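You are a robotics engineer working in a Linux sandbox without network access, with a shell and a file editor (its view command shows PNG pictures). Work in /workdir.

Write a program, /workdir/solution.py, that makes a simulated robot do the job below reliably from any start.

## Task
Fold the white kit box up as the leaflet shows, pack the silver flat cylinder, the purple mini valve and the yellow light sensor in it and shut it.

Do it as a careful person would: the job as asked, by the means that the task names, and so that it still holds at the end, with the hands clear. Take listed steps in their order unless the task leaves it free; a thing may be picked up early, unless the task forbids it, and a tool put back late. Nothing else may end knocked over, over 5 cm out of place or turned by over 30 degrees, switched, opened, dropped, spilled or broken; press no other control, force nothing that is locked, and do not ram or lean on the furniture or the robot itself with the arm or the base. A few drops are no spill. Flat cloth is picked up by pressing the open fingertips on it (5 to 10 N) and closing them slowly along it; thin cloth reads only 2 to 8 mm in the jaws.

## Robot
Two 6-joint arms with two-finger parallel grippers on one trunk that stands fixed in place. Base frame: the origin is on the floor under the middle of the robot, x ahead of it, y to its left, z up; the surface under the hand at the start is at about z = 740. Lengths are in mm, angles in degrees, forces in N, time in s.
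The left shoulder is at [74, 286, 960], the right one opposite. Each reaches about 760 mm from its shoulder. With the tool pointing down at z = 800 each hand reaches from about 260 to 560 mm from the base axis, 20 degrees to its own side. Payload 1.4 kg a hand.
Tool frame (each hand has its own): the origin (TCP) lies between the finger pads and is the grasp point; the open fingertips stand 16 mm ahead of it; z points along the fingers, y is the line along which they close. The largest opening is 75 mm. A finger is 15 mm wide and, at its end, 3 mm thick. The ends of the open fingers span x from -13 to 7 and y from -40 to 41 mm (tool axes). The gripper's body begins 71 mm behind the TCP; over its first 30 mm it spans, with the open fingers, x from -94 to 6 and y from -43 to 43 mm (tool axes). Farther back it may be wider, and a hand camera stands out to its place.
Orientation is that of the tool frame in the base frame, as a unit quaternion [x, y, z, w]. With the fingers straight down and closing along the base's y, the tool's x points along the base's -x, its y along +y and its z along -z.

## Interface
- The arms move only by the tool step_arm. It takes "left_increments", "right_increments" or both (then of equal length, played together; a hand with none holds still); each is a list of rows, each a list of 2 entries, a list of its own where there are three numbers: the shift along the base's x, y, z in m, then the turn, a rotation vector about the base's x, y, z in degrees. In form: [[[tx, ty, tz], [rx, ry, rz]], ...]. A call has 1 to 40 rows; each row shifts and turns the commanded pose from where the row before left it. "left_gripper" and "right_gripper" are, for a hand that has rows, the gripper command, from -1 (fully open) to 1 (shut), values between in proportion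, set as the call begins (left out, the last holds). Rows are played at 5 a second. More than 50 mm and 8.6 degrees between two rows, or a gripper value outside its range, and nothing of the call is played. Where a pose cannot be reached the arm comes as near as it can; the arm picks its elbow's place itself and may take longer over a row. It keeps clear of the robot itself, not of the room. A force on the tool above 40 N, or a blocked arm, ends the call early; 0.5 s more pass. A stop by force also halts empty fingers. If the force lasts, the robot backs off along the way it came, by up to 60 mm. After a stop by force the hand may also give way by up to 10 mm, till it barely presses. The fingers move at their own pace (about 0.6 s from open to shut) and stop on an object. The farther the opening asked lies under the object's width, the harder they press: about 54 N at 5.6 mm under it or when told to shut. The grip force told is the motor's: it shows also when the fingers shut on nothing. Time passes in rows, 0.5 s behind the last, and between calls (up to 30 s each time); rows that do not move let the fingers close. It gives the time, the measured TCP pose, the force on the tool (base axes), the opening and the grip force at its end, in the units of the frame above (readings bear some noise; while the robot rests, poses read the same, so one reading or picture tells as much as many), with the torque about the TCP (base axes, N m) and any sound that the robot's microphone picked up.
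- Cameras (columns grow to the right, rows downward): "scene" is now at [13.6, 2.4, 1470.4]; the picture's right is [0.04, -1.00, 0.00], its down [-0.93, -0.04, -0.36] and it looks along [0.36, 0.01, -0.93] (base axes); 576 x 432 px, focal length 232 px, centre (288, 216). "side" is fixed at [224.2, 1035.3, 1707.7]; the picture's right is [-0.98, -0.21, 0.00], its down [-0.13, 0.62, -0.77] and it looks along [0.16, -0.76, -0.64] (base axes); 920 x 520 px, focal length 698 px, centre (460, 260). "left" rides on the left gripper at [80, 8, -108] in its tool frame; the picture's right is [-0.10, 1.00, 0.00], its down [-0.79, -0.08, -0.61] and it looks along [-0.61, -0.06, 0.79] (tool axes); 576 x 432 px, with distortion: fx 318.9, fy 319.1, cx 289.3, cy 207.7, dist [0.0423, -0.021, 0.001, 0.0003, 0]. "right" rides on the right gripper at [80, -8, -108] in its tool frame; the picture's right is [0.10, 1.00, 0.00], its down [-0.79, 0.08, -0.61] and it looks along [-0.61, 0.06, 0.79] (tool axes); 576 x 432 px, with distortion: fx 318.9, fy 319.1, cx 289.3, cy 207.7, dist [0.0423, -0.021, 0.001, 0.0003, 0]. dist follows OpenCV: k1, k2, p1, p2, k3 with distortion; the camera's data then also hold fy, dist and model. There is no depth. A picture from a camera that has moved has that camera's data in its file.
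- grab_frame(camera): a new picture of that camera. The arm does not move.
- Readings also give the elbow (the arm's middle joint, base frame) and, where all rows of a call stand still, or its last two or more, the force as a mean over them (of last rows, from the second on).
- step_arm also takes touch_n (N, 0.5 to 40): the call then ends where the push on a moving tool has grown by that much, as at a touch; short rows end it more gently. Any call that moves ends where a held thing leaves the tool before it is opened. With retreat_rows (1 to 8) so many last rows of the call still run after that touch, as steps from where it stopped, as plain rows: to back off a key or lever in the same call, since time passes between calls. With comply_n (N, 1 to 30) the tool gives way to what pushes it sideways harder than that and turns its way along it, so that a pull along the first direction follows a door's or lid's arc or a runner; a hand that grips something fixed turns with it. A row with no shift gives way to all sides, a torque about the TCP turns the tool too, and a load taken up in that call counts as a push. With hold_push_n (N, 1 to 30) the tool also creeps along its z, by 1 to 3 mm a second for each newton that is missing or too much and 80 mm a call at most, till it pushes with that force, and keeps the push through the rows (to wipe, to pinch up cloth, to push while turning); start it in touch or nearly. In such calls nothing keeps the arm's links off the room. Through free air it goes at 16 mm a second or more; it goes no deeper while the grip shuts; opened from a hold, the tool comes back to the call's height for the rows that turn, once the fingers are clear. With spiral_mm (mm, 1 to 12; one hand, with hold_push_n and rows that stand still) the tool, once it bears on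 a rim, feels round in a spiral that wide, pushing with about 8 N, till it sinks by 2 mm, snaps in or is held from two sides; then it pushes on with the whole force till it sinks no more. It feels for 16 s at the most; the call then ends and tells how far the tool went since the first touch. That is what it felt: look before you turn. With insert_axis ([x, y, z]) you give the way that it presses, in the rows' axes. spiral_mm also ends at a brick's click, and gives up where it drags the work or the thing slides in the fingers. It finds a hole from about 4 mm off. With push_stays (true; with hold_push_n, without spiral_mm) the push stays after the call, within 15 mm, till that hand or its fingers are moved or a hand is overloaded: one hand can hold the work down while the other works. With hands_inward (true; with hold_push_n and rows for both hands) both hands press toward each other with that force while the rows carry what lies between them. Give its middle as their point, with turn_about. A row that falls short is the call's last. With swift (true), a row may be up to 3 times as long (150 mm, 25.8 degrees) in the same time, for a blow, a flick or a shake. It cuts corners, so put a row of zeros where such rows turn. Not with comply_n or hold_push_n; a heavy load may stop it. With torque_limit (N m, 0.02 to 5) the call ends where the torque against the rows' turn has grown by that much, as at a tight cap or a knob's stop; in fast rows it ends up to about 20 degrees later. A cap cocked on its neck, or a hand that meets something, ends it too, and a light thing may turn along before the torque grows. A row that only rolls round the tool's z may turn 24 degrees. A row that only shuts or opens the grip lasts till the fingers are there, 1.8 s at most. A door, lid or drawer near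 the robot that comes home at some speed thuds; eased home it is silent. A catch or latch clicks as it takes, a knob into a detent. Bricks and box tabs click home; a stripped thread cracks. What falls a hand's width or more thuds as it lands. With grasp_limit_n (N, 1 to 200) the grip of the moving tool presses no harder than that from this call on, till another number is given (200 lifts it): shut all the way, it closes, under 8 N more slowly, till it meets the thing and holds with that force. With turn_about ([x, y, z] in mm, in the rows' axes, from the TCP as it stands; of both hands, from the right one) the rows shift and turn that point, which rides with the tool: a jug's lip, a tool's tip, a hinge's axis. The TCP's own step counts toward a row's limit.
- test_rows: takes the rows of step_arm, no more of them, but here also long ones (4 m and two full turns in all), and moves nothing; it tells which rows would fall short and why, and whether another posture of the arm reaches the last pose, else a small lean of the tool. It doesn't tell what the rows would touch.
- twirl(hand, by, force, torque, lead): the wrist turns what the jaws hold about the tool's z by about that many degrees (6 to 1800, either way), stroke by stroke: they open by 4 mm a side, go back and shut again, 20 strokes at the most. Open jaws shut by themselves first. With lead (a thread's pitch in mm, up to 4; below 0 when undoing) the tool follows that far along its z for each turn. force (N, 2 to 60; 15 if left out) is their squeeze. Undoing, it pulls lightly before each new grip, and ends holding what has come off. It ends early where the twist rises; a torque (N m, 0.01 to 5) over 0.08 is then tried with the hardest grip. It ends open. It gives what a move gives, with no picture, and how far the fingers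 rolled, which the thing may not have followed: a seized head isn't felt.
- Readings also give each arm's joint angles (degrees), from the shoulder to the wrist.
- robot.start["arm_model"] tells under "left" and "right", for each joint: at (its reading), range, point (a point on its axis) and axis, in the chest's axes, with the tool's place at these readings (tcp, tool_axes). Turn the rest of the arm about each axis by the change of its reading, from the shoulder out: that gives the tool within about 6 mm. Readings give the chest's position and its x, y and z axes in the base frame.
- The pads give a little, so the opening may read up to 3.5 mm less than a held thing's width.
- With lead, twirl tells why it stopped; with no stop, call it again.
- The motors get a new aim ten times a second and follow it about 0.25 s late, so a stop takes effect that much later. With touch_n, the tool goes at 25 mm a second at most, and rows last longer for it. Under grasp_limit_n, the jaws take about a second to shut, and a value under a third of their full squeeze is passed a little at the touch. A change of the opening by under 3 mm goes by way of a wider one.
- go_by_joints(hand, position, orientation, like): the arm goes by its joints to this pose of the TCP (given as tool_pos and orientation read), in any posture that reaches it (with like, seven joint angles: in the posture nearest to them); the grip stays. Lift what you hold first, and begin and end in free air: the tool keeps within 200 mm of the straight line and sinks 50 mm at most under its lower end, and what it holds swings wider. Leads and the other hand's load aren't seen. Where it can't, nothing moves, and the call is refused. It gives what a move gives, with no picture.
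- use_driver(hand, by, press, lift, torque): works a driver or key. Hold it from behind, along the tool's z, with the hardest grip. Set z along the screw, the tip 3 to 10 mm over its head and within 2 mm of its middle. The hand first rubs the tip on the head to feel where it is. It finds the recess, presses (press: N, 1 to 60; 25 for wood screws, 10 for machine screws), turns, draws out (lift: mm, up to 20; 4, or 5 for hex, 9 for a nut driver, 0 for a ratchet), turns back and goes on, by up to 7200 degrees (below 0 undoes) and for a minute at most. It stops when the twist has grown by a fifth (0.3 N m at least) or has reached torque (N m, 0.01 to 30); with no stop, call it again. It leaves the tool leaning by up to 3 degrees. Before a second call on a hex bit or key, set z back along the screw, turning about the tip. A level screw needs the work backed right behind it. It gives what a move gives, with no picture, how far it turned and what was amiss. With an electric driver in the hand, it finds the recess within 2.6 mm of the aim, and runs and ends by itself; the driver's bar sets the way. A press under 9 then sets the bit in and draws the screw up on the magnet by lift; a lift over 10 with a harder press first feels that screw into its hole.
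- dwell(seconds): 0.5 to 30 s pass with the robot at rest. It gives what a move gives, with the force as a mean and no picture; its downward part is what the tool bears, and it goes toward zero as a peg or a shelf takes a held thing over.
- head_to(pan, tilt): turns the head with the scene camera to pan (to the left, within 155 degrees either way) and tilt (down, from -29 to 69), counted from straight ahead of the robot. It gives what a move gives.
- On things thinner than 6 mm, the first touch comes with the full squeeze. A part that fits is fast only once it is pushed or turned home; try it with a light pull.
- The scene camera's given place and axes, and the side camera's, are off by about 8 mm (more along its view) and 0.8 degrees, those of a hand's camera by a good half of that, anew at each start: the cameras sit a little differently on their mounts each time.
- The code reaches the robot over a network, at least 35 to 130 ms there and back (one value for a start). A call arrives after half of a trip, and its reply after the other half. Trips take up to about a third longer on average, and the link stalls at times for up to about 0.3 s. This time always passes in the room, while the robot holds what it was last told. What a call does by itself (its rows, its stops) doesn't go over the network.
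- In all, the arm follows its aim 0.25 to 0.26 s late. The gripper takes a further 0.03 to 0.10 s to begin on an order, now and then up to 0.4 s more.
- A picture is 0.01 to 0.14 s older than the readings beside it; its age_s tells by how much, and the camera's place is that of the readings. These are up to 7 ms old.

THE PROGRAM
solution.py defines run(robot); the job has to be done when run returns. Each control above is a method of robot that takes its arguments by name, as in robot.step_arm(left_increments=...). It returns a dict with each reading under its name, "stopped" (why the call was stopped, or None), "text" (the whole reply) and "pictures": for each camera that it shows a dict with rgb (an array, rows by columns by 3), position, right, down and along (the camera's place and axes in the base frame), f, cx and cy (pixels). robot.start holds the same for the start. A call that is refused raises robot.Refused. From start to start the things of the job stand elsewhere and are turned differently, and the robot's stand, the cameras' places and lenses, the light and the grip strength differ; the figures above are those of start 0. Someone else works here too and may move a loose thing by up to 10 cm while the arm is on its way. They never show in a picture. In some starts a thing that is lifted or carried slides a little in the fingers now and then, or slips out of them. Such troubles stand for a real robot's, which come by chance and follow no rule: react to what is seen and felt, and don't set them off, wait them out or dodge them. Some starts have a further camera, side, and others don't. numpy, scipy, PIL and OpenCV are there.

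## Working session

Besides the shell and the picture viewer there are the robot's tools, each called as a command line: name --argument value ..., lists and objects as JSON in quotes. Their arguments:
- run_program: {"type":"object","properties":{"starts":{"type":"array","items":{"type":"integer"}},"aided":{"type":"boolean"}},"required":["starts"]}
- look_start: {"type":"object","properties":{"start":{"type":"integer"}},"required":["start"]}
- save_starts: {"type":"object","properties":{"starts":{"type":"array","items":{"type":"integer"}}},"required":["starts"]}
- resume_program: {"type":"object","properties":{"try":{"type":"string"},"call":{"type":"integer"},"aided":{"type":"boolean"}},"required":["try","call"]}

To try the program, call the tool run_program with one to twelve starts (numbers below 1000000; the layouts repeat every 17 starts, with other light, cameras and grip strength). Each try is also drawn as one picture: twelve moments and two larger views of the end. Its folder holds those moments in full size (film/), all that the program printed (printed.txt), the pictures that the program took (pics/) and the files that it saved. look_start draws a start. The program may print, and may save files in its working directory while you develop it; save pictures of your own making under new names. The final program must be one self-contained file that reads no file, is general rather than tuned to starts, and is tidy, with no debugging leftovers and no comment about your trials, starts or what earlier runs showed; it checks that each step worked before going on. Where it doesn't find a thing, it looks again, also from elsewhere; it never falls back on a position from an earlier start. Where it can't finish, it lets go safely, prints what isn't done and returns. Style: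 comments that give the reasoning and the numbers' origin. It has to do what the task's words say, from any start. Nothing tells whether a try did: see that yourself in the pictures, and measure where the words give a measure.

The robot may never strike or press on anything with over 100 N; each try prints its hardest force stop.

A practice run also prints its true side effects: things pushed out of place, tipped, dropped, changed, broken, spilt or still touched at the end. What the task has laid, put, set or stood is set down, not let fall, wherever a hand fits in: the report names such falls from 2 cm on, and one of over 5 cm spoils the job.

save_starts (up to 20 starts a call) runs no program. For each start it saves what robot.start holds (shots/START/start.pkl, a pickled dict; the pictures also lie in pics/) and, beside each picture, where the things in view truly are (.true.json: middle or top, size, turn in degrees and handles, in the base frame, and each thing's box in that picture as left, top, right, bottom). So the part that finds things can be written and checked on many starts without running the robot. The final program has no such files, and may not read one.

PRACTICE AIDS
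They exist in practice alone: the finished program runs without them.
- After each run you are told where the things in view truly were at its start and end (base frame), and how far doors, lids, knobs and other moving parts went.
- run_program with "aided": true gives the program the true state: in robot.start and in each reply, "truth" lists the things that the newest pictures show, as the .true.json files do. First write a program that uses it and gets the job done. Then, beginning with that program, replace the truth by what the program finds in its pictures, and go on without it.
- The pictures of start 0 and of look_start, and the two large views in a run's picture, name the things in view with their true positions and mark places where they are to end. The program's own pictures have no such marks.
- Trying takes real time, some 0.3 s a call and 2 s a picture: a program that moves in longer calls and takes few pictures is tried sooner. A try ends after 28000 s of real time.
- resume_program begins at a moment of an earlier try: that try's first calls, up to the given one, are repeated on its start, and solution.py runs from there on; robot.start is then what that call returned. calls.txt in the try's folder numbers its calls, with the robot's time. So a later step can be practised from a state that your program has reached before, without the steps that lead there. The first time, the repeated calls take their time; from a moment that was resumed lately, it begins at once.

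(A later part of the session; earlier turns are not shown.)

```bash
cd /workdir; cat src/3_vision.py; cat dry.py; cat hooks.py
```

```text
# ---------------------------------------------------------------------------------------------
# Pictures
# ---------------------------------------------------------------------------------------------

# name: (colour class, length, width and height of the part's body, without rod or plug)
PARTS = {'purple mini valve': ('purple', (70, 25, 18)),
         'yellow light sensor': ('yellow', (50, 32, 18)),
         'silver flat cylinder': ('metal', (50, 36, 19))}


def block(xs, ys, zs):
    return np.array(list(product(xs, ys, zs)), float)


class View:
    """One picture with its camera."""

    def __init__(self, picture):
        self.p = np.array(picture['position'], float)
        u, _, vt = np.linalg.svd(np.transpose([picture[k] for k in ('right', 'down', 'along')]))
        self.R = u @ vt
        self.pivot = self.p         # the point about which the camera's axes are uncertain
        self.focal = np.array([picture['f'], picture.get('fy', picture['f'])], float)
        self.centre = np.array([picture['cx'], picture['cy']], float)
        self.distortion = np.array(picture.get('dist', np.zeros(5)), float)
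        rgb = cv2.GaussianBlur(np.float32(picture['rgb']), (0, 0), 0.7)
        self.light = rgb.max(2)
        # Blue less some red is high on the card and low on wood and on the card's brown cuts.
        self.white = (rgb[..., 2] - rgb[..., 0] / 2) / (cv2.blur(self.light, (11, 11)) + 20)
        # The grippers and the robot's plate are broad black patches; a cut edge is a thin one.
        black = np.uint8(self.light < 0.36 * np.percentile(self.light, 95))
        broad = cv2.morphologyEx(black, cv2.MORPH_OPEN, np.ones((9, 9), np.uint8))
        self.hidden = cv2.dilate(broad, np.ones((7, 7), np.uint8)) > 0
        self.colour = self.classify(np.log(rgb + 4))

    @staticmethod
    def classify(log_rgb):
        """Colour classes, from log ratios to the table's wood, which takes out light and cast.

        Against the wood, blue over green reads +0.27 on card and metal, +0.7 on the valve and
        -1.0 on the sensor; the card is 0.24 brighter.
        """
        red, green, blue = np.moveaxis(log_rgb, 2, 0)
        red, blue = red - green, blue - green
        wood = (abs(red - 0.15) < 0.12) & (abs(blue + 0.36) < 0.17) & (green > 4.2)
        if wood.sum() > 500:
            red, green, blue = (each - np.median(each[wood]) for each in (red, green, blue))
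        else:
            red, green, blue = red - 0.13, green - 5.1, blue + 0.32
        purple = (blue > 0.48) & (red > -0.08)
        neutral = (blue > 0.13) & ~purple
        return {'wood': (abs(blue + 0.03) < 0.16) & (abs(red) < 0.15) & (green > -0.8),
                'yellow': blue < -0.45, 'purple': purple,
                'card': neutral & (green > -0.2), 'grey': neutral & (green <= -0.2),
                'black': green < -0.8}

    def project(self, points):
        X = (points - self.p) @ self.R
        depth = np.maximum(X[..., 2], 1e-3)
        x, y = X[..., 0] / depth, X[..., 1] / depth
        r = np.minimum(x * x + y * y, 2.5)
        k1, k2, p1, p2, k3 = self.distortion
        radial = 1 + r * (k1 + r * (k2 + r * k3))
        return self.centre + self.focal * np.stack(
            [x * radial + 2 * p1 * x * y + p2 * (r + 2 * x * x),
             y * radial + p1 * (r + 2 * y * y) + 2 * p2 * x * y], -1)

    def on_table(self, image, xs, ys):
        """The image as it falls on the table top: rows are xs, columns ys."""
        x, y = np.meshgrid(xs, ys, indexing='ij')
        pixels = np.float32(np.clip(self.project(np.dstack([x, y, 0 * x + TABLE])), -9, 9999))
        return cv2.remap(np.float32(image), pixels[..., 0], pixels[..., 1], cv2.INTER_LINEAR)

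    def search(self, score, solids, centre, reach, yaws, step, ring, allowed=None):
        """Slide a thing's silhouette over the table. Returns the best (x, y, yaw) and its worth.

        solids are sets of points whose hulls make up the thing, about its foot's middle. The
        worth is the score inside the silhouette, less that in a ring round it, per area.
        """
        shadows = []
        for yaw in yaws:
            rays = [solid @ rot_z(yaw).T + [*centre, TABLE] - self.p for solid in solids]
            shadows.append([(self.p + ray * (TABLE - self.p[2]) / ray[:, 2:])[:, :2] - centre
                            for ray in rays])
        ring = int(np.ceil(ring / step))
        half = int(max(abs(s).max() for each in shadows for s in each) / step) + ring + 1
        span = int(reach / step)
        line = step * np.arange(-span - half, span + half + 1)
        field = self.on_table(score, centre[0] + line, centre[1] + line)
        x, y = np.meshgrid(*(middle + line[half:-half] for middle in centre), indexing='ij')
        barred = 0 if allowed is None else 9 * ~allowed(x, y)
        best = (-np.inf, None)
        for yaw, shadow in zip(yaws, shadows):
            mask = np.zeros((2 * half + 1,) * 2, np.float32)
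            for points in shadow:
                corners = np.int32(np.round(16 * (points[:, ::-1] / step + half)))
                cv2.fillConvexPoly(mask, cv2.convexHull(corners), 1, shift=4)
            template = 2 * mask - cv2.dilate(mask, np.ones((2 * ring + 1,) * 2, np.uint8))
            worth = cv2.matchTemplate(field, template, cv2.TM_CCORR) / mask.sum() - barred
            k = np.unravel_index(worth.argmax(), worth.shape)
            if worth[k] > best[0]:
                best = (worth[k], np.array([x[k], y[k], yaw]))
        return best[1], best[0]

    def find_box(self, shapes, centre, reach, yaws):
        """The box, bent in one of these ways, from its silhouette on the wood; None if it isn't
        there."""
        score = 1.0 * (self.colour['card'] | self.colour['grey']) - self.colour['wood']
        found = []
        for angles in shapes:
            solids = [points - UP * TABLE for points in Box(0, 0, 0, angles).outlines()]
            found.append((*self.search(score * ~self.hidden, solids, centre, reach, yaws, 4, 16),
                          angles))
        place, worth, angles = max(found, key=lambda each: each[1])
        if worth < 0.6:
            return None
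        doubt = [10, 10, 0.01, 0.01, 0.01, 4]
        fit = self.fit(Box(*place, angles), (6, 4, 3), doubt, own_pivot=True)
        return Box(*fit.box.place, angles)

    def find_plain(self, sizes, centre, reach, allowed, ignore):
        """Fallen on its side or back, the cylinder is only a grey patch with wood all round it."""
        long, wide, high = sizes
        score = (1.0 * (self.colour['card'] | self.colour['grey']) - self.colour['wood']) * ~ignore
        found = []
        for across, top in ((high, wide), (wide, high)):
            solids = [block((-long / 2, long / 2), (-across / 2, across / 2), (top - 2, top))]
            rough = self.search(score, solids, centre, reach, range(0, 180, 15), 3, 6, allowed)[0]
            found.append(self.search(score, solids, rough[:2], 45, range(0, 180, 5), 1.5, 6))
        place, worth = max(found, key=lambda each: each[1])
        return place if worth > 1.1 else None

    def find_part(self, name, centre, reach, allowed=None, ignore=np.False_, fallen=False):
        """(x, y, yaw) of a part's body within reach of centre; None if it isn't there."""
        colour, (long, wide, high) = PARTS[name]
        c = self.colour

        def filtered(mask, how, width):
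            pixels = int(width * self.focal[0] / length(self.p - [*centre, TABLE])) | 1
            kernel = cv2.getStructuringElement(cv2.MORPH_ELLIPSE, (max(pixels, 3),) * 2)
            return cv2.morphologyEx(np.uint8(mask), how, kernel) > 0

        foreign = np.any([c[k] for k in ('wood', 'yellow', 'purple') if k != colour], 0)
        if colour == 'metal':
            # Metal is as grey as card in the shade, but its black grooves lie under 10 mm apart.
            contrast = cv2.morphologyEx(np.log(self.light + 4), cv2.MORPH_GRADIENT, np.ones((3, 3)))
            own = filtered(contrast > 0.2, cv2.MORPH_CLOSE, 10) & ~foreign
            score = rough_score = 1.3 * own - 0.3 - 0.7 * foreign
            # The cylinder's sides mirror the table, so only its top and its rod are seen.
            solids = [block((-long / 2, long / 2), (-wide / 2, wide / 2), (high - 2, high)),
                      block((long / 2, long / 2 + 18), (-4, 4), (6, 14))]
        else:
            # The valve's black coil and its label count toward its silhouette; the robot doesn't.
            own = c[colour]
            coil = c['black'] & ~filtered(c['black'], cv2.MORPH_OPEN, 36) & (colour == 'purple')
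            score = 1.0 * (filtered(own, cv2.MORPH_CLOSE, 16) | coil) - foreign
            rough_score = score / 5 + 0.8 * own
            solids = [block((-long / 2, long / 2), (-wide / 2, wide / 2), (0, high))]
        rough, worth = self.search(rough_score * ~ignore, solids, centre, reach,
                                   range(0, 180 * len(solids), 15), 3, 6, allowed)
        # Stripes alone are worth up to 0.75 on the valve's label or among the box's walls.
        if worth < (0.28 if colour != 'metal' else 0.8 if reach > 50 else 0.55):
            if fallen and colour == 'metal':
                return self.find_plain((long, wide, high), centre, reach, allowed, ignore)
            return None
        yaws = rough[2] + np.arange(-24, 25, 3)
        return self.search(score * ~ignore, solids, rough[:2], 18, yaws, 1, 6)[0]

    def visible_rim(self, box):
        """The rim points at which this camera should see white end: their numbers, their pixels
        and normals that point away from the white."""
        R, p = box.frames()
        points = box.rim(np.arange(len(RIM_AT)))
        rays = (self.p - points) / length(self.p - points)[:, None]
        up = R[RIM_PANEL, :, 2] * RIM_FACE[:, None]
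        out = np.einsum('nij,nj->ni', R[RIM_PANEL], RIM_OUT)
        face = (up * rays).sum(1) > 0.12
        cut = (RIM_BEYOND < 0) & ((out * rays).sum(1) > 0.2)
        # A crease shows as an edge only where the panel beyond it is turned away.
        ends = (RIM_BEYOND < 0) | ((R[RIM_BEYOND, :, 2] * rays).sum(1) * RIM_FACE < 0)
        pixels = self.project(points)
        inside = ((pixels > 3) & (pixels < np.array(self.light.shape[::-1]) - 4)).all(1)
        seen = np.nonzero((face & ends | cut) & inside & ((points - self.p) @ self.R[:, 2] > 40))[0]
        seen = seen[~self.hidden[tuple(np.int32(pixels[seen, ::-1].T + 0.5))]]
        covered, backed = np.zeros((2, len(seen)), bool)
        for i, (normals, offsets) in enumerate(HULLS):
            a, b = (self.p - p[i]) @ R[i], (points[seen] - p[i]) @ R[i]
            share = a[2] / (a[2] - b[:, 2] + 1e-9)
            hit = a[:2] + (b[:, :2] - a[:2]) * share[:, None]
            meets = ((hit @ normals.T - offsets).max(1) < 1) & (RIM_PANEL[seen] != i) & (share > 0)
            covered |= meets & (share < 1)
            backed |= meets & (share > 1) & (RIM_BEYOND[seen] != i)
        # A brown cut stands out against card on either side; a white face against the table.
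        seen = seen[~covered & np.where(backed, cut[seen], face[seen])]
        points, pixels, up, out = points[seen], pixels[seen], up[seen], out[seen]
        along = self.project(points + np.cross(up, out)) - pixels
        normal = np.c_[along[:, 1], -along[:, 0]] / (length(along)[:, None] + 1e-9)
        away = self.project(points + np.where(cut[seen, None], -up, out)) - pixels
        return seen, pixels, normal * np.sign((away * normal).sum(1))[:, None]

    def match(self, box, reach):
        """For each visible rim point, the place within reach pixels where the white ends."""
        numbers, pixels, normals = self.visible_rim(box)
        steps = np.arange(-reach - 1, reach + 1.01, 0.5)
        rays = (pixels[:, None] + steps[None, :, None] * normals[:, None])[..., ::-1].T
        white = map_coordinates(self.white, rays, order=1, cval=np.nan).T
        drop = np.nan_to_num(white[:, :-4] - white[:, 4:])
        drop[map_coordinates(self.hidden, rays, order=0).T[:, 2:-2]] = 0
        steps = steps[2:-2]
        # Among clear edges the nearest is taken rather than the strongest.
        merit = np.minimum(drop, 0.2 + drop / 10) * (1 - 0.3 * (steps / reach)**2)
        k = np.clip(merit.argmax(1), 1, len(steps) - 2)
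        a, b, c = (drop[np.arange(len(k)), k + d] for d in (-1, 0, 1))
        offset = steps[k] + 0.5 * np.clip(0.5 * (a - c) / np.minimum(a - 2 * b + c, -1e-6), -1, 1)
        found = b > 0.05
        return numbers[found], (pixels + offset[:, None] * normals)[found], normals[found], numbers

    def fit(self, box, reaches, doubt, hinges=(), own_pivot=False):
        """Move and bend the box until its rim lies on the picture's edges.

        doubt holds the expected errors of the shift, the turn and each hinge.
        """
        pivot = box.p if own_pivot else self.pivot
        change = np.zeros(6 + len(hinges))
        weight = prior = np.diag(1 / np.square(doubt))
        hits = sought = np.zeros(0, int)
        for reach in reaches:
            numbers, pixels, normals, sought = self.match(box.moved(change, pivot, hinges), reach)
            if len(numbers) < 8:
                break

            def misses(trial):
                shown = self.project(box.moved(trial, pivot, hinges).rim(numbers))
                return ((shown - pixels) * normals).sum(1)

            miss, step = misses(change), np.zeros(len(change))
            slope = 20 * np.transpose([misses(change + d) - miss for d in np.eye(len(change)) / 20])
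            for _ in range(6):      # least squares, reweighted against false matches
                trust = 0.25 / (max(0.5, reach / 5)**2 + (miss + slope @ step)**2)
                weight = slope.T @ (trust[:, None] * slope) + prior
                step = -np.linalg.solve(weight, slope.T @ (trust * miss) + prior @ change)
            change = change + step
            hits = numbers[abs(miss + slope @ step) < 1.2]
        return Fit(box.moved(change, pivot, hinges), np.linalg.inv(weight), hits, sought)


class Fit:
    """A box fitted to a picture, with the numbers of the rim points sought and found."""

    def __init__(self, box, covariance, hits, sought):
        self.box, self.covariance, self.hits, self.sought = box, covariance, hits, sought
        self.share = len(hits) / max(len(sought), 1)
        self.support = len(hits) - 0.35 * len(sought)


class Table:
    """What the scene camera shows of the table: its near edge, bare wood and what stands behind."""
    XS, YS = np.arange(120, 1000, 4.0), np.arange(-800, 800, 4.0)

    def __init__(self, view, box):
        wood = view.on_table(view.colour['wood'], self.XS, self.YS) > 0.5
        card = np.zeros(wood.shape, np.uint8)
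        for outline in box.outlines():
            corners = (outline[:, 1::-1] - [self.YS[0], self.XS[0]]) / 4
            cv2.fillConvexPoly(card, cv2.convexHull(np.int32(corners + 0.5)), 1)
        # Whatever is smaller than 90 mm one way is a loose part, and the table goes on under it.
< truncated lines 267-295 >
... - 25, 0))
        return min(leaflet, np.hypot(plate, np.maximum(abs(y) - 435, 0)).min() - 20)


"""dry run on a perfect robot: python3 dry.py START [x y yaw [x y yaw]] ; margins per step"""
import glob,sys,pickle,inspect,traceback,os
for _f in sorted(glob.glob('/workdir/src/[1-9]*.py')): exec(compile(open(_f).read(),_f,'exec'))
RV=rotation; exec(open('/workdir/meet.py').read()); CAP=np.load('/workdir/v/caps.npy')
np.set_printoptions(precision=1,suppress=True,linewidth=200)
ST=int(sys.argv[1]); ARG=list(map(float,sys.argv[2:])); V=os.environ.get('V')
start=pickle.load(open(f'shots/{ST}/start.pkl','rb'))
e=pickle.load(open(f'runs/054_start{ST if os.path.exists(f"runs/054_start{ST}") else 0}/log.pkl','rb'))[0][0]
T={t['name']:t for t in e['reply']['truth']}; k=T['white kit box']; tr=Box(*k['centre'][:2],k['yaw']); v=View(e['reply']['pictures']['scene'])
f=v.fit(tr,(12,8,5,3),[8,8,10,.8,.8,.8]); Q=tr.R@f.box.R.T; v.p,v.R=tr.p+Q@(v.p-f.box.p),Q@v.R; TB=Table(v,tr)
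WHERE={n:np.r_[T[n]['centre'][:2],T[n]['yaw']] for n in PARTS}
if abs(k['yaw'])>90:
    tr=Box(tr.p[0],-tr.p[1],wrap(180-k['yaw'])); TB.far=np.roll(TB.far[::-1],1); TB.inland=np.roll(TB.inland[:,::-1],1,1); WHERE={n:p*[1,-1,-1] for n,p in WHERE.items()}
LIM=dict(joint=3,arms=12,plate=28,leaf=26,table=4)
class Fake:
    Refused=KeyError
    def __init__(s): s.start=start; s.t=0; s.gap={h:75 for h in SIDE}; s.n=0
    def reply(s):
        r=dict(stopped=None,text='heard: click' if job.box and job.box.angle['inner']>80 else ''); s.n+=1
        for h,a in job.rig.arms.items():
            q=a.goal; p,R,_=forward(h,q); r.update({h+'_tool_pos':p,h+'_orientation':Rotation.from_matrix(R).as_quat(),h+'_joint angles':np.insert(q,2,0),h+'_finger_gap':s.gap[h]})
        return r
    def dwell(s,seconds): s.t+=seconds; return s.reply()
    def head_to(s,**k): return s.reply()
    def step_arm(s,**k):
        for h in SIDE:
            if h+'_gripper' in k: s.gap[h]=max((1-k[h+'_gripper'])*37.5,{45:25,12:9,25:9,40:2}.get(k.get('grasp_limit_n'),0))
        s.t+=len(k.get('left_increments') or k['right_increments'])*.2+.7; return s.reply()
F=Fake(); job=Job(F); E=[float(x) for x in os.environ.get('E','0 0 0').split()]
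for _a in job.rig.arms.values(): _a.set_errors(np.r_[0,0,0,E,4*E[0],np.zeros(8)])
REC={h:[] for h in SIDE}; M={}; HIT={}
_lead=Arm.lead
def lead(s,q,force): c=_lead(s,q,force); REC[s.hand].append((q,force,c)); return c
Arm.lead=lead
def where():
    f=inspect.currentframe().f_back; n=[]
    while f:
        if f.f_code.co_name in dir(Job) and f.f_code.co_name!='attempt': n.append(f'{f.f_code.co_name}:{f.f_lineno}')
        f=f.f_back
    return '/'.join(n[::-1][:2])
_play=Rig.play; LAST={}
def play(s,plans,gaps_=None,*a,**k):
    g0=dict(F.gap); _play(s,plans,gaps_,*a,**k); w=where()
    def note(key,val,x=''):
        if val<M.get(key,(999,))[0]: M[key]=(val,w+' '+str(x))
    for i in range(max(map(len,REC.values()))):
        for h in SIDE:
            if REC[h]: LAST[h]=REC[h][min(i,len(REC[h])-1)]
            elif h not in LAST: LAST[h]=(s.arms[h].q,ZERO,s.arms[h].q)
        G=gaps(*[links(h,LAST[h][2]) for h in SIDE],CAP); note('arms',G.min(),(i,G.argmin(),G.shape))
        for h in plans:
            q,force,c=LAST[h]; note('joint',min((q-JOINT_RANGE[:,0]).min(),(JOINT_RANGE[:,1]-q).min()),np.minimum(q-JOINT_RANGE[:,0],JOINT_RANGE[:,1]-q).argmin())
            H=hand_points(round(F.gap[h] if i>2 else g0[h])); p,R,_=forward(h,c); P=H@R.T+p
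            d=np.hypot(np.hypot(np.maximum(P[:,0]-160,0),np.maximum(abs(P[:,2]-841)-25,0)),np.maximum(abs(P[:,1])-435,0)); note('plate',d.min(),H[d.argmin()].astype(int))
            p,R=s.arms[h].true_pose(q,force); P=H@R.T+p
            d=np.interp(P[:,1],TB.YS,TB.far)+.45*(P[:,2]-TABLE)-P[:,0]; note('leaf',d.min(),job.box and job.box.local(P[d.argmin()]).round()); note('table',P[:,2].min()-TABLE)
            if job.box:
                if not force.any(): P=np.vstack([P]+[p+R@[x,y*(F.gap[h]/2+1),z] for x in(-4,5) for y in(-1,1) for z in(4,15)]*('travel' in w or 'park' in w))
                for name,Rp,pp,(nn,o) in zip(NAMES,*job.box.frames(),HULLS):
                    X=(P-pp)@Rp
                    if ((abs(X[:,2])<5)&((X[:,:2]@nn.T-o).max(1)<2)).any(): HIT.setdefault(h[0]+':'+name.replace(' ',''),w)
    for h in SIDE: REC[h].clear()
    if V: print('   ',w,*[f'{h[0]}{np.round(job.box.local(s.arms[h].aim[0]) if job.box else 0)} z{np.round(job.box.R.T@s.arms[h].aim[1][:,2]*10) if job.box else 0} q{np.round(s.arms[h].goal)}' for h in plans])
Rig.play=play
def begin(s): s.park(); s.box,s.table=tr,TB; return True
Job.begin=begin; Bench.find_box=lambda s:s.park(); Bench.scene=lambda s,*a:None
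def calibrate(s,poses):
    for h in ('right','left'):
        P=poses(h); print('   sights',h,len(P))
        for p in P: s.travel(h,p,75,70)
        s.park(h)
    return True
Bench.calibrate=calibrate
LOOKS={}
def look(s,camera,*g):
    step=where().split(':')[0]; H={n for x in g for n in x}; key=(step,CUR[0]); k=LOOKS[key]=LOOKS.get(key,0)+1; a={}
    if step.startswith('loosen') and k==2: a={n:{'front':13,'lid':6,'back':1,'flap':0}.get(n,11) for n in H}
    if step=='fold_side' and k==2: a={n:87 for n in H}
    if step=='fold_ear' and k==2: a={n:90 for n in H if 'ear' in n}
    if step=='raise_front': a=dict(front=42,top=44,inner=1)
    if step=='raise_lid': a=dict(back=33,lid=15,flap=-17)
    if step=='fold_wing': a={n:90 for n in H if 'wing' in n}
    if step=='shut' and k==2: a=dict(back=88,lid=94,flap=88)
    if step=='fold_flap': a=dict(back=25,flap=52)
    s.box=s.box.bent(a); return s.box.angle
CUR=[0]
Bench.look=look
Packer.locate=lambda s,name,view=None:(s.park(),WHERE[name])[1]; Packer.spy=lambda s,h,name,near,reach:WHERE[name]
_put=Packer.put
def put(s,p,R,h): n=s.held[1]; WHERE[n]=np.r_[p[:2],heading(R[:,0])]; print('   put',n,WHERE[n],'tilt',s.held[2]); _put(s,p,R,h)
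Packer.put=put
_pull=Packer.drag
def pull(s,h,n,p): _pull(s,h,n,p); WHERE[n]=np.r_[s.rig.arms[h].aim[0][:2],p[2]]; print('   pulled',n,WHERE[n])
Packer.drag=pull
_choose=Job.choose_places
def choose(s):
    t=time.time(); _choose(s)
    if ARG: s.work_place=np.array(ARG[:3])
    if ARG[3:]: s.lid_place=np.array(ARG[3:6])
    print('places',s.work_place,s.lid_place,'edge',TB.edge,'far',TB.far.min(),'box',s.box.place,{n[:3]:p for n,p in WHERE.items()},round(time.time()-t,1))
Job.choose_places=choose
import time
if __name__=='__main__':
 for what,step,args,tries in job.steps():
    CUR[0]+=1
    for _ in range(tries):
        try: ok=step(*args)
        except Setback as e: ok=True; print('SETBACK',e,[f'{x.name}:{x.lineno}' for x in traceback.extract_tb(e.__traceback__)[1:3]]); [REC[h].clear() for h in SIDE]; job.let_go()
        if ok: break
    else: print('never done')
    print(f'{step.__name__}{args if step.__name__!="calibrate" else ""}'[:26].ljust(26),*[f'{k} {v:.0f}'+(f'!({w})' if v<LIM[k] else '') for k,(v,w) in M.items() if v<LIM[k]+25 or k=='joint'],*[f'{k}({w})' for k,w in HIT.items()]); M.clear(); HIT.clear()
 job.let_go(); print('time',round(F.t),'calls',F.n)


# ============ development hooks ============
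import base64, inspect, pickle, traceback, builtins, re
np.set_printoptions(precision=1, suppress=True, linewidth=250)
_log = open('log.txt', 'w')
def print(*a):
    _log.write(re.sub(r'\[ +', '[', re.sub(' +', ' ', ' '.join(str(x) for x in a))) + '\n'); _log.flush()
TRUE = {'back wall': 'back', 'lid': 'lid', 'lid flap': 'flap', 'front wall': 'front', 'wall top': 'top', 'inner wall': 'inner'}
for _k, _s in (('right', '+'), ('left', '-')):
    TRUE.update({_k + ' side': 'side' + _s, _k + ' front ear': 'front ear' + _s, _k + ' back ear': 'back ear' + _s, _k + ' lid wing': 'wing' + _s})
class Spy:
    def __init__(s, robot, n=0): s.r, s.n, s.start, s.Refused, s.truth, s.last = robot, n, robot.start, robot.Refused, {}, None
    def __getattr__(s, name):
        def call(**k):
            r = getattr(s.r, name)(**k); s.n += 1
            if name == 'test_rows': return r
            s.last = r; s.truth = {t['name']: t for t in r.get('truth') or []}; return r
        return call
PROBE = False; cv2.setNumThreads(1)
TRUST = False
class D: job = spy = None; pics = []; told = {}; depth = 0
def truth():
    m = isinstance(D.job.rig.robot, Mirror); out = {}
    for n, t in D.spy.truth.items():
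        if 'now' in t:
            k = TRUE.get(n[14:])
            if k: out[k.translate(str.maketrans('+-', '-+')) if m else k] = round(t['now'])
        elif n == 'white kit box' or n in PARTS:
            x, y, z = t['centre']; yaw = t['yaw']
            if m: y, yaw = -y, wrap(180 - yaw)
            out['box' if n[0] == 'w' else n.split()[-1]] = (round(x), round(y), round(yaw), round(z - 740)) + (('tilt', t['tilt']) if t.get('tilt') else ())
    return out
def news():
    t = truth(); ch = {k: v for k, v in t.items() if k not in D.told or (v != D.told[k] if isinstance(v, tuple) else abs(v - D.told[k]) > 1)}; D.told.update(ch)
    return ' '.join(f"{k.replace(' ', '_')}={str(v).replace(' ', '')}" for k, v in ch.items())
def caller():
    f = inspect.currentframe().f_back.f_back; names = []
    while f:
        if f.f_code.co_name in dir(Job) and f.f_code.co_name not in ('attempt',) and not f.f_code.co_name.startswith('_'): names.append((f.f_code.co_name, f.f_lineno))
        f = f.f_back
    return '/'.join(n for n, _ in names[::-1][:2]) + (f':{names[-1][1]}' if names else '')
_play = Rig.play
def play(s, plans, *a, **k):
    try: _play(s, plans, *a, **k)
    finally:
        j = D.job; out = []
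        for h in plans:
            arm = s.arms[h]; p = arm.tip()[0]; R = j.box.R if j.box else np.eye(3)
            out.append(f"{h[0]}{np.round(j.box.local(p) if j.box else p).astype(int)} e{np.round((p - arm.aim[0]) @ R).astype(int)} F{np.round(arm.load @ R).astype(int)} g{arm.gap:.0f}")
        known = ('stops so far', 'time', 'left_', 'right_', 'chest', 'head pan', 'left joints allow', 'right joints allow')
        extra = [l[:200] for l in D.spy.last['text'].split('\n') if l and not l.startswith(known)] if D.spy.last else []
        if PROBE:
            for h in plans:
                p, R, _ = forward(h, s.arms[h].command); P = hand_points(round(s.arms[h].gap)) @ R.T + p
                d = np.hypot(np.hypot(np.maximum(P[:, 0] - 160, 0), np.maximum(abs(P[:, 2] - 841) - 25, 0)), np.maximum(abs(P[:, 1]) - 435, 0)).min()
                if d < 32:
                    t = D.spy.test_rows(**{(OTHER[h] if isinstance(s.robot, Mirror) else h) + '_increments': [[[-0.004, 0, 0], [0, 0, 0]]] * 9})['text']; out.append(f'PLATE {d:.0f} ' + t[:150].replace('\n', '|'))
        print(' ', D.spy.n, caller(), *out, news(), *(['NOTE', extra] if extra else []))
Rig.play = play
_picture = Rig.picture
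def picture(s, camera):
    v = _picture(s, camera); j = D.job; real = list(D.spy.last['pictures'].values())[0]
    pic = s.robot.picture(real) if isinstance(s.robot, Mirror) else real
    D.pics.append(dict(n=D.spy.n, cam=camera, tag=caller(), pic={**pic, 'rgb': cv2.imencode('.png', np.ascontiguousarray(pic['rgb']))[1]}, pose=(v.p, v.R, v.pivot), truth=truth(), box=j.box and (j.box.place, dict(j.box.angle))))
    return v
Rig.picture = picture
_look = Bench.look
def look(s, camera, *g):
    before = s.box.place
    try:
        if not TRUST or not g: return _look(s, camera, *g)
        D.spy.grab_frame(camera=OTHER.get(camera, camera) if isinstance(s.rig.robot, Mirror) else camera)
        true = {n: truth().get(n, D.told.get(n, g[0].get(n, 0))) for x in g for n in x}
        try: _look(s, camera, true)
        except Setback: pass
        s.box = s.box.bent(true); return s.box.angle
    finally:
        t = truth(); h = sorted({n for x in g for n in x}); D.pics[-1].update(pose=(D.fitview.p, D.fitview.R, D.fitview.pivot), guesses=g, result=(s.box.place, dict(s.box.angle)))
        print(' ', D.spy.n, 'LOOK', camera, 'd', s.box.place - before, 'err', s.box.place - t['box'][:3] if 'box' in t else '?', *[f'{n}={s.box.angle[n]:.0f}({t.get(n)})' for n in h], D.fit, news())
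Bench.look = look
_fit = View.fit
def fit(s, *a, **k):
    f = _fit(s, *a, **k)
    if getattr(D, 'fitview', None) is not s or f.support > D.best: D.fitview, D.best, D.fit = s, f.support, f'{len(f.hits)}/{len(f.sought)}'
    return f
View.fit = fit
_part = View.find_part
def find_part(s, name, *a, **k):
    p = _part(s, name, *a, **k); D.pics[-1].update(pose=(s.p, s.R, s.pivot)); print(' ', D.spy.n, 'PART', name, p, truth().get(name.split()[-1])); return p
View.find_part = find_part
_adjust = Bench.adjust
def adjust(s):
    _adjust(s); z = np.hstack([a.misfit(a.errors, s.lies) for a in s.rig.arms.values()]); print(' ', D.spy.n, 'SIGHT', D.fit, 'chi', round((z**2).sum()), len(z), s.box.place, news())
Bench.adjust = adjust
CLASSES = {c.__name__: c for c in (Job, Rig, Arm, Box, Table, View, Mirror)}
def freeze(x):
    if isinstance(x, Spy): return ('@spy',)
    if isinstance(x, type): return None
    if isinstance(x, Mirror): return ('@mirror',)
    if isinstance(x, View): return ('@', 'View', {k: v for k, v in x.__dict__.items() if k in ('p', 'R', 'focal', 'centre', 'distortion')})
    if type(x).__name__ in CLASSES: return ('@', type(x).__name__, freeze(x.__dict__))
    if isinstance(x, dict): return {k: freeze(v) for k, v in x.items()}
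    if isinstance(x, np.ndarray) and x.size > 50000 and x.dtype == np.float32: return np.uint8(np.clip(x, 0, 255))
    return x
def thaw(x):
    if isinstance(x, tuple) and x and isinstance(x[0], str):
        if x[0] == '@spy': return D.spy
        if x[0] == '@mirror': m = Mirror.__new__(Mirror); m.robot = D.spy; return m
        if x[0] == '@': o = CLASSES[x[1]].__new__(CLASSES[x[1]]); o.__dict__ = thaw(x[2]); return o
    if isinstance(x, dict): return {k: thaw(v) for k, v in x.items()}
    if isinstance(x, np.ndarray) and x.size > 50000 and x.dtype == np.uint8: return np.float32(x)
    return x
import zlib
def run(robot):
    skip = 0
    if RESUME:
        skip, n, state = pickle.loads(zlib.decompress(base64.b64decode(RESUME))); D.spy = Spy(robot, n); D.job = thaw(state); D.job.rig.refused = robot.Refused
    else: D.spy = Spy(robot); D.job = Job(D.spy)
    job = D.job; count = [0]; real = Job.attempt
    def attempt(s, step, arguments, tries):
        k = count[0]; count[0] += 1
        if k < skip: return True
        if k >= STOP_AT: return False
        open(f'ck_{k}.pkl', 'wb').write(zlib.compress(pickle.dumps((k, D.spy.n, freeze(job)))))
        name = step.__name__ + str([a for a in arguments if isinstance(a, (str, int))] or '')
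        def logged(*a):
            print('STEP', k, name, 'call', D.spy.n); ok = step(*a); print('DONE' if ok else 'FAILED', k, name); return ok
        return real(s, logged, arguments, tries)
    Job.attempt = attempt
    try: _run(robot, job)
    except Exception: print(traceback.format_exc())
    finally:
        pickle.dump(D.pics, open('log.pkl', 'wb')); print('END', D.spy.n, truth())
```

```bash
cd /workdir; cat src/4_arm.py; sed -n 262,298p src/3_vision.py
```

```text
# ---------------------------------------------------------------------------------------------
# A soft arm: where it truly is, and what to command to get it somewhere with a given push
# ---------------------------------------------------------------------------------------------
# The figures were identified from the arms' readings and from their cameras' views of the blank.

STIFFNESS = np.array([80, 80, 80, 10, 10, 10.0])            # N m per radian of each joint's servo
FRICTION = np.array([0.25, 1.25, 0.75, 0.55, 0.55, 0.55])   # degrees by which it trails its command
GIVE = np.array([0.06, 0.025, 0.045, 0.22, 0.23, 0.08])     # degrees per N m that readings miss
PLAY = np.array([0.155, -0.07, 0.19, 0.2, 0.21, 0.05])      # backlash, taken up by the load
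SAG = rot_y(-0.78)                                          # lean of the whole arm on its mount
# What is left to calibrate: six joint zeros, the shoulder's place, and the camera's shift and turn
# on its mount. These are their expected sizes.
ERROR_SIZES = np.array([0.8, 0.4, 0.6, 3, 3, 3, 4, 4, 4, 6, 4, 7, 0.5, 0.5, 0.5])
FINGER_ENDS = np.array([[4.6, 38.7, TIP], [4.6, -38.7, TIP]])   # open fingers' corners, tool axes


def fractions(n, ease):
    """n equal steps; easing splits the last, since the arm overshoots a sudden stop."""
    return (np.r_[np.arange(1, n), n - 0.45, n - 0.15, n] if ease else np.arange(1, n + 1)) / n


class Arm:
    """Way points are (p, R) or (p, R, force) and refer to the working point, set with use()."""

    def __init__(self, hand, start):
        self.hand = hand
        self.point = np.array([0, 0, TIP])
        self.errors = np.zeros(len(ERROR_SIZES))
        self.sights, self.brightest, self.finger_pixels = [], 0, None
        self.q = self.command = self.joints(start)
        self.read(start)
        self.let_rest()
        self.lens = View(start['pictures'][hand])
        axes = Rotation.from_quat(start[hand + '_orientation']).as_matrix()
        self.mount = np.array([80, 8 * SIDE[hand], -108.0]), axes.T @ self.lens.R

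    def joints(self, reply):
        """Both the joint readings and the pose are rounded, so the mean of the two is better."""
        told = np.delete(np.array(reply[self.hand + '_joint angles'], float), 2)
        q = inverse(self.hand, np.array(reply[self.hand + '_tool_pos'], float),
                    Rotation.from_quat(reply[self.hand + '_orientation']).as_matrix())
        return told if q is None or abs(q - told).max() > 0.7 else (q + told) / 2

    def read(self, reply):
        """The push on the working point follows from how far the joints lag beyond friction."""
        q = self.joints(reply)
        slid = np.where(abs(q - self.q) > 0.25, np.sign(q - self.q), 0)
        trust = 1 / (FRICTION * np.where(slid == 0, 0.7, 0.4) + 0.05)
        lag = self.command - q - 0.8 * slid * FRICTION
        self.load = np.linalg.pinv(self.lag_per_newton(q) * trust[:, None]) @ (lag * trust)
        self.q, self.gap = q, reply[self.hand + '_finger_gap']

    def let_rest(self):
        """Aim at where the arm is, without any push."""
        self.goal, self.way, self.trim = self.q, np.zeros(6), np.zeros(6)
        self.force = self.load = ZERO
        self.aim = self.tip()

    def use(self, point):
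        p, R = self.aim
        self.aim, self.point = (p + R @ (point - self.point), R), np.array(point, float)

    def jacobian(self, q, point):
        _, R, J = forward(self.hand, q)
        return J[:3] + np.cross(J[3:].T, R @ point).T

    def lag_per_newton(self, q):
        return np.degrees(self.jacobian(q, self.point).T / 1000 / STIFFNESS[:, None])

    def bend(self, q, force):
        """What the joints give beyond their readings, under the arm's own weight and a push."""
        hand_weight = 14 * self.jacobian(q, [-40, -4 * SIDE[self.hand], -110])[2]
        torque = (hand_weight + self.jacobian(q, self.point).T @ force) / 1000
        forearm = 4 * sin(q[1] + q[2])
        torque[1:3] -= [5 * sin(q[1]) + forearm, forearm]
        return -GIVE * torque - PLAY * np.tanh(torque / 0.28)

    def bent_pose(self, bent, errors):
        p, R, _ = forward(self.hand, bent + errors[:6])
        base = shoulder(self.hand)
        return base + errors[6:9] + SAG @ (p - base), SAG @ R

    def true_pose(self, q, force):
        return self.bent_pose(q + self.bend(q, force), self.errors)

    def camera(self, tcp, errors):
        p, R = tcp
        return p + R @ (self.mount[0] + errors[9:12]), R @ rotation(errors[12:]) @ self.mount[1]

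    def tip(self):
        p, R = self.true_pose(self.q, self.load)
        return p + R @ self.point, R

    def readings(self, p, R, point):
        """The joint readings that, but for bending, put that point of the tool at this pose, and
        the degrees then left to the nearest joint limit."""
        base = shoulder(self.hand)
        tcp = base + SAG.T @ (p - R @ point - base - self.errors[6:9])
        q = inverse(self.hand, tcp, SAG.T @ R)
        if q is None:
            return None, -99.0
        q = q - self.errors[:6]
        return q, np.minimum(q - JOINT_RANGE[:, 0], JOINT_RANGE[:, 1] - q).min()

    def room(self, p, R):
        return self.readings(p, R, self.point)[1]

    def solve(self, p, R, force=ZERO):
        """The readings at which the working point truly has this pose."""
        q, room = self.readings(p, R, self.point)
        if room < -3:
            raise Setback(f'a pose is beyond the reach of the {self.hand} arm')
        return q - self.bend(q, force)

    def lead(self, q, force):
        """The command for q: ahead by each joint's friction and by the lag that gives the push."""
        step = (q - self.goal) / 0.2
        self.trim = self.trim * np.clip(1 - abs(step) / 10, 0, 1)
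        self.way = np.clip(self.way + step, -1, 1)
        self.goal, self.force = q, force
        command = q + self.way * FRICTION + self.trim + self.lag_per_newton(q) @ force
        return np.clip(command, *(JOINT_RANGE + [0.5, -0.5]).T)

    def nudge(self):
        """One more command for the joints that came to rest off their goal in free air."""
        miss = self.goal - self.q
        lever = np.maximum(length(self.jacobian(self.q, self.point).T), 120)
        off = np.radians(abs(miss)) * lever > 0.7
        again = off & (np.sign(miss) == np.sign(self.way)) & (abs(self.way) > 0.9)
        self.trim = np.where(again, self.trim + miss, np.where(off, 0, self.trim))
        self.way = np.where(off, np.sign(miss), self.way)
        return [self.lead(self.goal, self.force)]

    def line(self, way, step=25, turn=6):
        """Commands along straight lines, at most step mm, turn degrees and 4 N apart."""
        commands = []
        for point in way:
            p, R, force = (*point, ZERO)[:3]
            (p0, R0), force0 = self.aim, self.force
            spin = rotation_vector(R @ R0.T)
            n = int(np.ceil(max(1, length(p - p0) / step, length(spin) / turn,
                                length(force - force0) / 4)))
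            for t in fractions(n, point is way[-1] and length(p - p0) / n > 8):
                push = force0 + t * (force - force0)
                q = self.solve(p0 + t * (p - p0), rotation(t * spin) @ R0, push)
                commands.append(self.lead(q, push))
            self.aim = (p, R)
        return commands

    def swing(self, p, R):
        """Commands along a straight line in joint angles, which never leaves their ranges."""
        q0, q1 = self.goal, self.solve(p, R)
        n = int(np.ceil(max(1, (abs(q1 - q0) / [4, 4, 5, 7, 7, 7]).max())))
        self.aim = (p, R)
        return [self.lead(q0 + t * (q1 - q0), ZERO) for t in fractions(n, True)]

    def rows(self, commands):
        """The commands as rows of step_arm, within its 50 mm and 8.6 degrees."""
        rows, poses = [], [forward(self.hand, q) for q in (self.command, *commands)]
        for (p0, R0, _), (p1, R1, _) in zip(poses, poses[1:]):
            shift, spin = p1 - p0, rotation_vector(R1 @ R0.T)
            n = int(np.ceil(max(1, length(shift) / 48, length(spin) / 8.4)))
            rows += [[(shift / n / 1000).tolist(), (spin / n).tolist()]] * n
        return rows

    def add_sight(self, view, fit, lie):
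        """Keep where the camera stood over the blank; lie numbers the blank's resting places."""
        to_box = np.kron(np.eye(2), fit.box.R.T)
        # No sight is trusted to better than 0.5 mm and 0.12 degrees.
        covariance = to_box @ fit.covariance @ to_box.T + np.diag([0.5**2] * 3 + [0.12**2] * 3)
        self.sights.append((lie, self.q + self.bend(self.q, ZERO),
                            fit.box.R.T @ (view.p - fit.box.p), fit.box.R.T @ view.R,
                            np.linalg.inv(np.linalg.cholesky(covariance))))
        self.brightest = np.maximum(self.brightest, view.light)
        self.finger_pixels = np.array([self.find_finger(end) for end in FINGER_ENDS])

    def finger_mask(self):
        """The pixels that the open gripper takes up in its own camera's picture."""
        dark = np.uint8(self.brightest < 0.55 * np.percentile(self.brightest, 80))
        return cv2.dilate(dark, np.ones((7, 7), np.uint8)) > 0

    def fingers_view(self, errors):
        self.lens.p, self.lens.R = self.camera((ZERO, np.eye(3)), errors)
        return self.lens

    def find_finger(self, end):
        """The pixel of a finger's end. Only the fingers are dark in every picture."""
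        view = self.fingers_view(0 * self.errors)
        guess = view.project(end)
        along = guess - view.project(end * [1, 1.03, 0.4])
        along /= length(along)
        across = np.array([-along[1], along[0]])
        a, b = np.arange(-60, 45, 0.25), np.arange(-55, 55, 0.25)
        pixels = guess + a[:, None, None] * along + b[None, :, None] * across
        grey = map_coordinates(self.brightest, [pixels[..., 1], pixels[..., 0]], order=1)
        pieces = label(grey < (np.percentile(grey, 3) + np.median(grey)) / 2)[0]
        finger = pieces == np.bincount(pieces[0][pieces[0] > 0], minlength=1).argmax()
        last = np.nonzero(finger.sum(1) >= 12)[0][-1]
        return guess + a[last] * along + b[finger[last - 8]].mean() * across

    def misfit(self, errors, lies):
        """How badly these errors and places of the blank explain the sights, in expected sizes."""
        # The shoulder's x goes with the wrist pitch's zero, by 4 mm a degree.
        terms = [(errors - 4 * errors[3] * np.eye(len(errors))[6]) / ERROR_SIZES]
        for lie, bent, p, R, weight in self.sights:
            box, tcp = Box(*lies[lie]), self.bent_pose(bent, errors)
            camera_p, camera_R = self.camera(tcp, errors)
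            seen = p + R @ camera_R.T @ (tcp[0] - camera_p)
            terms.append(weight @ np.r_[box.R.T @ (tcp[0] - box.p) - seen,
                                        rotation_vector(box.R.T @ camera_R @ R.T)])
        if self.finger_pixels is not None:
            shown = self.fingers_view(errors).project(FINGER_ENDS)
            terms.append((shown - self.finger_pixels).ravel() / 0.4)
        return np.hstack(terms)

    def set_errors(self, errors):
        self.errors = errors
        p, R = self.true_pose(self.goal, self.force)
        self.aim = (p + R @ self.point, R)


# ---------------------------------------------------------------------------------------------
# The robot's controls
# ---------------------------------------------------------------------------------------------

class Mirror:
    """The robot as seen in a mirror at y = 0.

    Robot and blank are both symmetric, so a blank with its lid to the right is folded just as
    one with its lid to the left, with the hands swapped.
    """
    PLACE, TURN = np.array([1, -1, 1]), np.array([-1, 1, -1, 1])

    def __init__(self, robot):
        self.robot, self.start = robot, self.reply(robot.start)

    @staticmethod
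    def name(key):
        hand, bar, rest = key.partition('_')
        return OTHER.get(hand, hand) + bar + rest

    def reply(self, real):
        reply = {self.name(key): value for key, value in real.items()}
        for hand in SIDE:
            if hand + '_tool_pos' in reply:
                reply[hand + '_tool_pos'] = reply[hand + '_tool_pos'] * self.PLACE
                reply[hand + '_orientation'] = reply[hand + '_orientation'] * self.TURN
        reply['pictures'] = {self.name(camera): self.picture(picture)
                             for camera, picture in real.get('pictures', {}).items()}
        return reply

    def picture(self, real):
        return {**real, **{key: real[key] * self.PLACE for key in ('position', 'down', 'along')},
                'right': real['right'] * -self.PLACE, 'rgb': real['rgb'][:, ::-1],
                'cx': real['rgb'].shape[1] - 1 - real['cx'],
                'dist': real.get('dist', 0) * np.array([1, 1, 1, -1, 1])}

    def step_arm(self, **arguments):
        for key in arguments:
            if key.endswith('_increments'):
                arguments[key] = (np.array(arguments[key]) * [self.PLACE, -self.PLACE]).tolist()
        return self.reply(self.robot.step_arm(**{self.name(k): v for k, v in arguments.items()}))

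    def go_by_joints(self, hand, position, orientation, like):
        return self.reply(self.robot.go_by_joints(
            hand=OTHER[hand], position=(position * self.PLACE).tolist(),
            orientation=(orientation * self.TURN).tolist(), like=like))

    def grab_frame(self, camera):
        return self.reply(self.robot.grab_frame(camera=self.name(camera)))

    def dwell(self, seconds):
        return self.reply(self.robot.dwell(seconds=seconds))

    def head_to(self, pan, tilt):
        return self.reply(self.robot.head_to(pan=-pan, tilt=tilt))


class Rig:
    """Both arms and the cameras."""

    def __init__(self, robot):
        self.robot, self.refused = robot, robot.Refused
        self.arms = {hand: Arm(hand, robot.start) for hand in SIDE}
        self.clicks = 0
        self.adrift = set()     # hands whose commanded pose is only roughly known

    def mirror(self):
        """Go on in the mirror. Joint angles count the same way on both arms."""
        self.robot, real = Mirror(self.robot), self.arms
        self.arms = {hand: Arm(hand, self.robot.start) for hand in SIDE}
        for hand, arm in self.arms.items():
            arm.q, arm.command = real[OTHER[hand]].q, real[OTHER[hand]].command
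            arm.let_rest()

    def take(self, reply):
        for arm in self.arms.values():
            arm.read(reply)
        self.clicks += sum(line.count('click') for line in reply['text'].split('\n')
                           if line.startswith('heard'))

    def play(self, plans, gaps=None, wait=1, **options):
        """Send each hand's commands, then wait rows for the arm and the jaws to get there."""
        rows = {hand: self.arms[hand].rows(commands) for hand, commands in plans.items()}
        count = max(map(len, rows.values())) + wait
        for hand in rows:
            rows[hand] += [[[0, 0, 0], [0, 0, 0]]] * (count - len(rows[hand]))
        options.update({hand + '_gripper': 1 - gap / 37.5 for hand, gap in (gaps or {}).items()})
        for first in range(0, count, 40):
            try:
                reply = self.robot.step_arm(**{hand + '_increments': rows[hand][first:first + 40]
                                               for hand in rows}, **options)
            except self.refused as refusal:
                raise Setback(str(refusal))
            for hand, commands in plans.items():
                self.arms[hand].command = commands[-1]
            self.take(reply)
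            if reply['stopped'] or 'out of reach' in reply['text']:
                # After a stop the robot takes both measured poses for its commands.
                for hand in SIDE if reply['stopped'] else plans:
                    self.arms[hand].command = self.arms[hand].q
                    self.adrift.add(hand)
                reason = reply['stopped'] or 'an arm fell short of its pose'
                raise (Slip if 'left the tool' in reason else Setback)(reason)

    def anchor(self, hand):
        """Rows only add to the commanded pose; a move by the joints, in free air, sets it anew."""
        if hand in self.adrift:
            command = self.arms[hand].command
            p, R, _ = forward(hand, command)
            with suppress(self.refused):
                self.take(self.robot.go_by_joints(
                    hand=hand, position=p.tolist(), like=np.insert(command, 2, 0).tolist(),
                    orientation=Rotation.from_matrix(R).as_quat().tolist()))
                self.adrift.remove(hand)

    def move(self, hand, *way, step=25, turn=6, gap=None, wait=1, **options):
        self.play({hand: self.arms[hand].line(way, step, turn)},
                  None if gap is None else {hand: gap}, wait, **options)

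    def swing(self, hand, point, gap=None):
        self.play({hand: self.arms[hand].swing(*point[:2])}, None if gap is None else {hand: gap})

    def pinch(self, hand, point, squeeze, step=25):
        """Shut the jaws, which under a force limit takes them seven rows; returns the opening."""
        self.move(hand, point, step=step, gap=0, wait=7, grasp_limit_n=squeeze)
        return self.arms[hand].gap

    def open(self, hand, gap, point=None):
        self.move(hand, point or self.arms[hand].aim, gap=gap, wait=3)

    def settle(self, hand):
        """Bring the working point within 1.8 mm of its aim, in free air."""
        arm = self.arms[hand]
        for _ in range(3):
            if length(arm.tip()[0] - arm.aim[0]) > 1.8:
                self.play({hand: arm.nudge()})

    def insist(self, *hands, rounds=3):
        """Push harder, by the arms' 0.15 N a millimetre, while the work holds them back sideways.

        Returns the push that was added for the first hand.
        """
        arms = {hand: self.arms[hand] for hand in hands}
        before = arms[hands[0]].force
        for _ in range(rounds):
            lags = {hand: (arm.aim[0] - arm.tip()[0]) * [1, 1, 0] for hand, arm in arms.items()}
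            if max(map(length, lags.values())) < 4:
                break
            self.play({hand: arm.line([(*arm.aim, arm.force + np.clip(0.15 * lags[hand], -2, 2))])
                       for hand, arm in arms.items()})
        return arms[hands[0]].force - before

    def dwell(self, seconds):
        self.take(self.robot.dwell(seconds=seconds))

    def picture(self, camera):
        view = View(self.robot.grab_frame(camera=camera)['pictures'][camera])
        if camera in SIDE:
            arm = self.arms[camera]
            tcp = arm.true_pose(arm.q, arm.load)
            view.p, view.R = arm.camera(tcp, arm.errors)
            view.pivot = tcp[0]
        return view


        card = np.zeros(wood.shape, np.uint8)
        for outline in box.outlines():
            corners = (outline[:, 1::-1] - [self.YS[0], self.XS[0]]) / 4
            cv2.fillConvexPoly(card, cv2.convexHull(np.int32(corners + 0.5)), 1)
        # Whatever is smaller than 90 mm one way is a loose part, and the table goes on under it.
        top = cv2.morphologyEx(np.uint8(wood) | card, cv2.MORPH_OPEN, np.ones((3, 3), np.uint8))
        top = cv2.morphologyEx(top, cv2.MORPH_CLOSE, np.ones((15, 15), np.uint8))
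        pieces = label(top)[0]
        self.top = pieces == np.bincount(pieces[card > 0]).argmax()
        first = self.top.argmax(0)
        # The table's front face adds 7 mm of wood. Where the robot's plate hides the near edge,
        # this is the plate's rim, which errs safe.
        self.edge = np.median(self.XS[first[self.top.any(0) & (abs(self.YS) < 420)]]) + 7
        self.top[self.XS < self.edge] = False
        start = np.searchsorted(self.XS, self.edge + 40)
        ends = np.argmin(np.vstack([self.top[start:], np.zeros(len(self.YS), bool)]), 0)
        far = np.where(ends > 10, self.XS[start + ends - 1], 999)
        self.far = minimum_filter1d(median_filter(far, 15), 5)
        self.inland = 4 * cv2.distanceTransform(np.uint8(self.top), cv2.DIST_L2, 5)

    def inside(self, x, y):
        """How far inside the free table top a place lies."""
        return map_coordinates(self.inland, [(np.atleast_1d(x) - self.XS[0]) / 4,
                                             (np.atleast_1d(y) - self.YS[0]) / 4], order=1)

    def clearance(self, points):
        """How near the points come to the leaflet, which leans back 27 degrees, or to the plate.

        The robot's plate reaches to x = 160 between z = 816 and 866; the robot refuses to bring a
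        hand nearer to it than about 20 mm.
        """
        x, y, z = points.T
        leaflet = (np.interp(y, self.YS, self.far) + 0.45 * (z - TABLE) - x).min()
        plate = np.hypot(np.maximum(x - 160, 0), np.maximum(abs(z - 841) - 25, 0))
        return min(leaflet, np.hypot(plate, np.maximum(abs(y) - 435, 0)).min() - 20)
```

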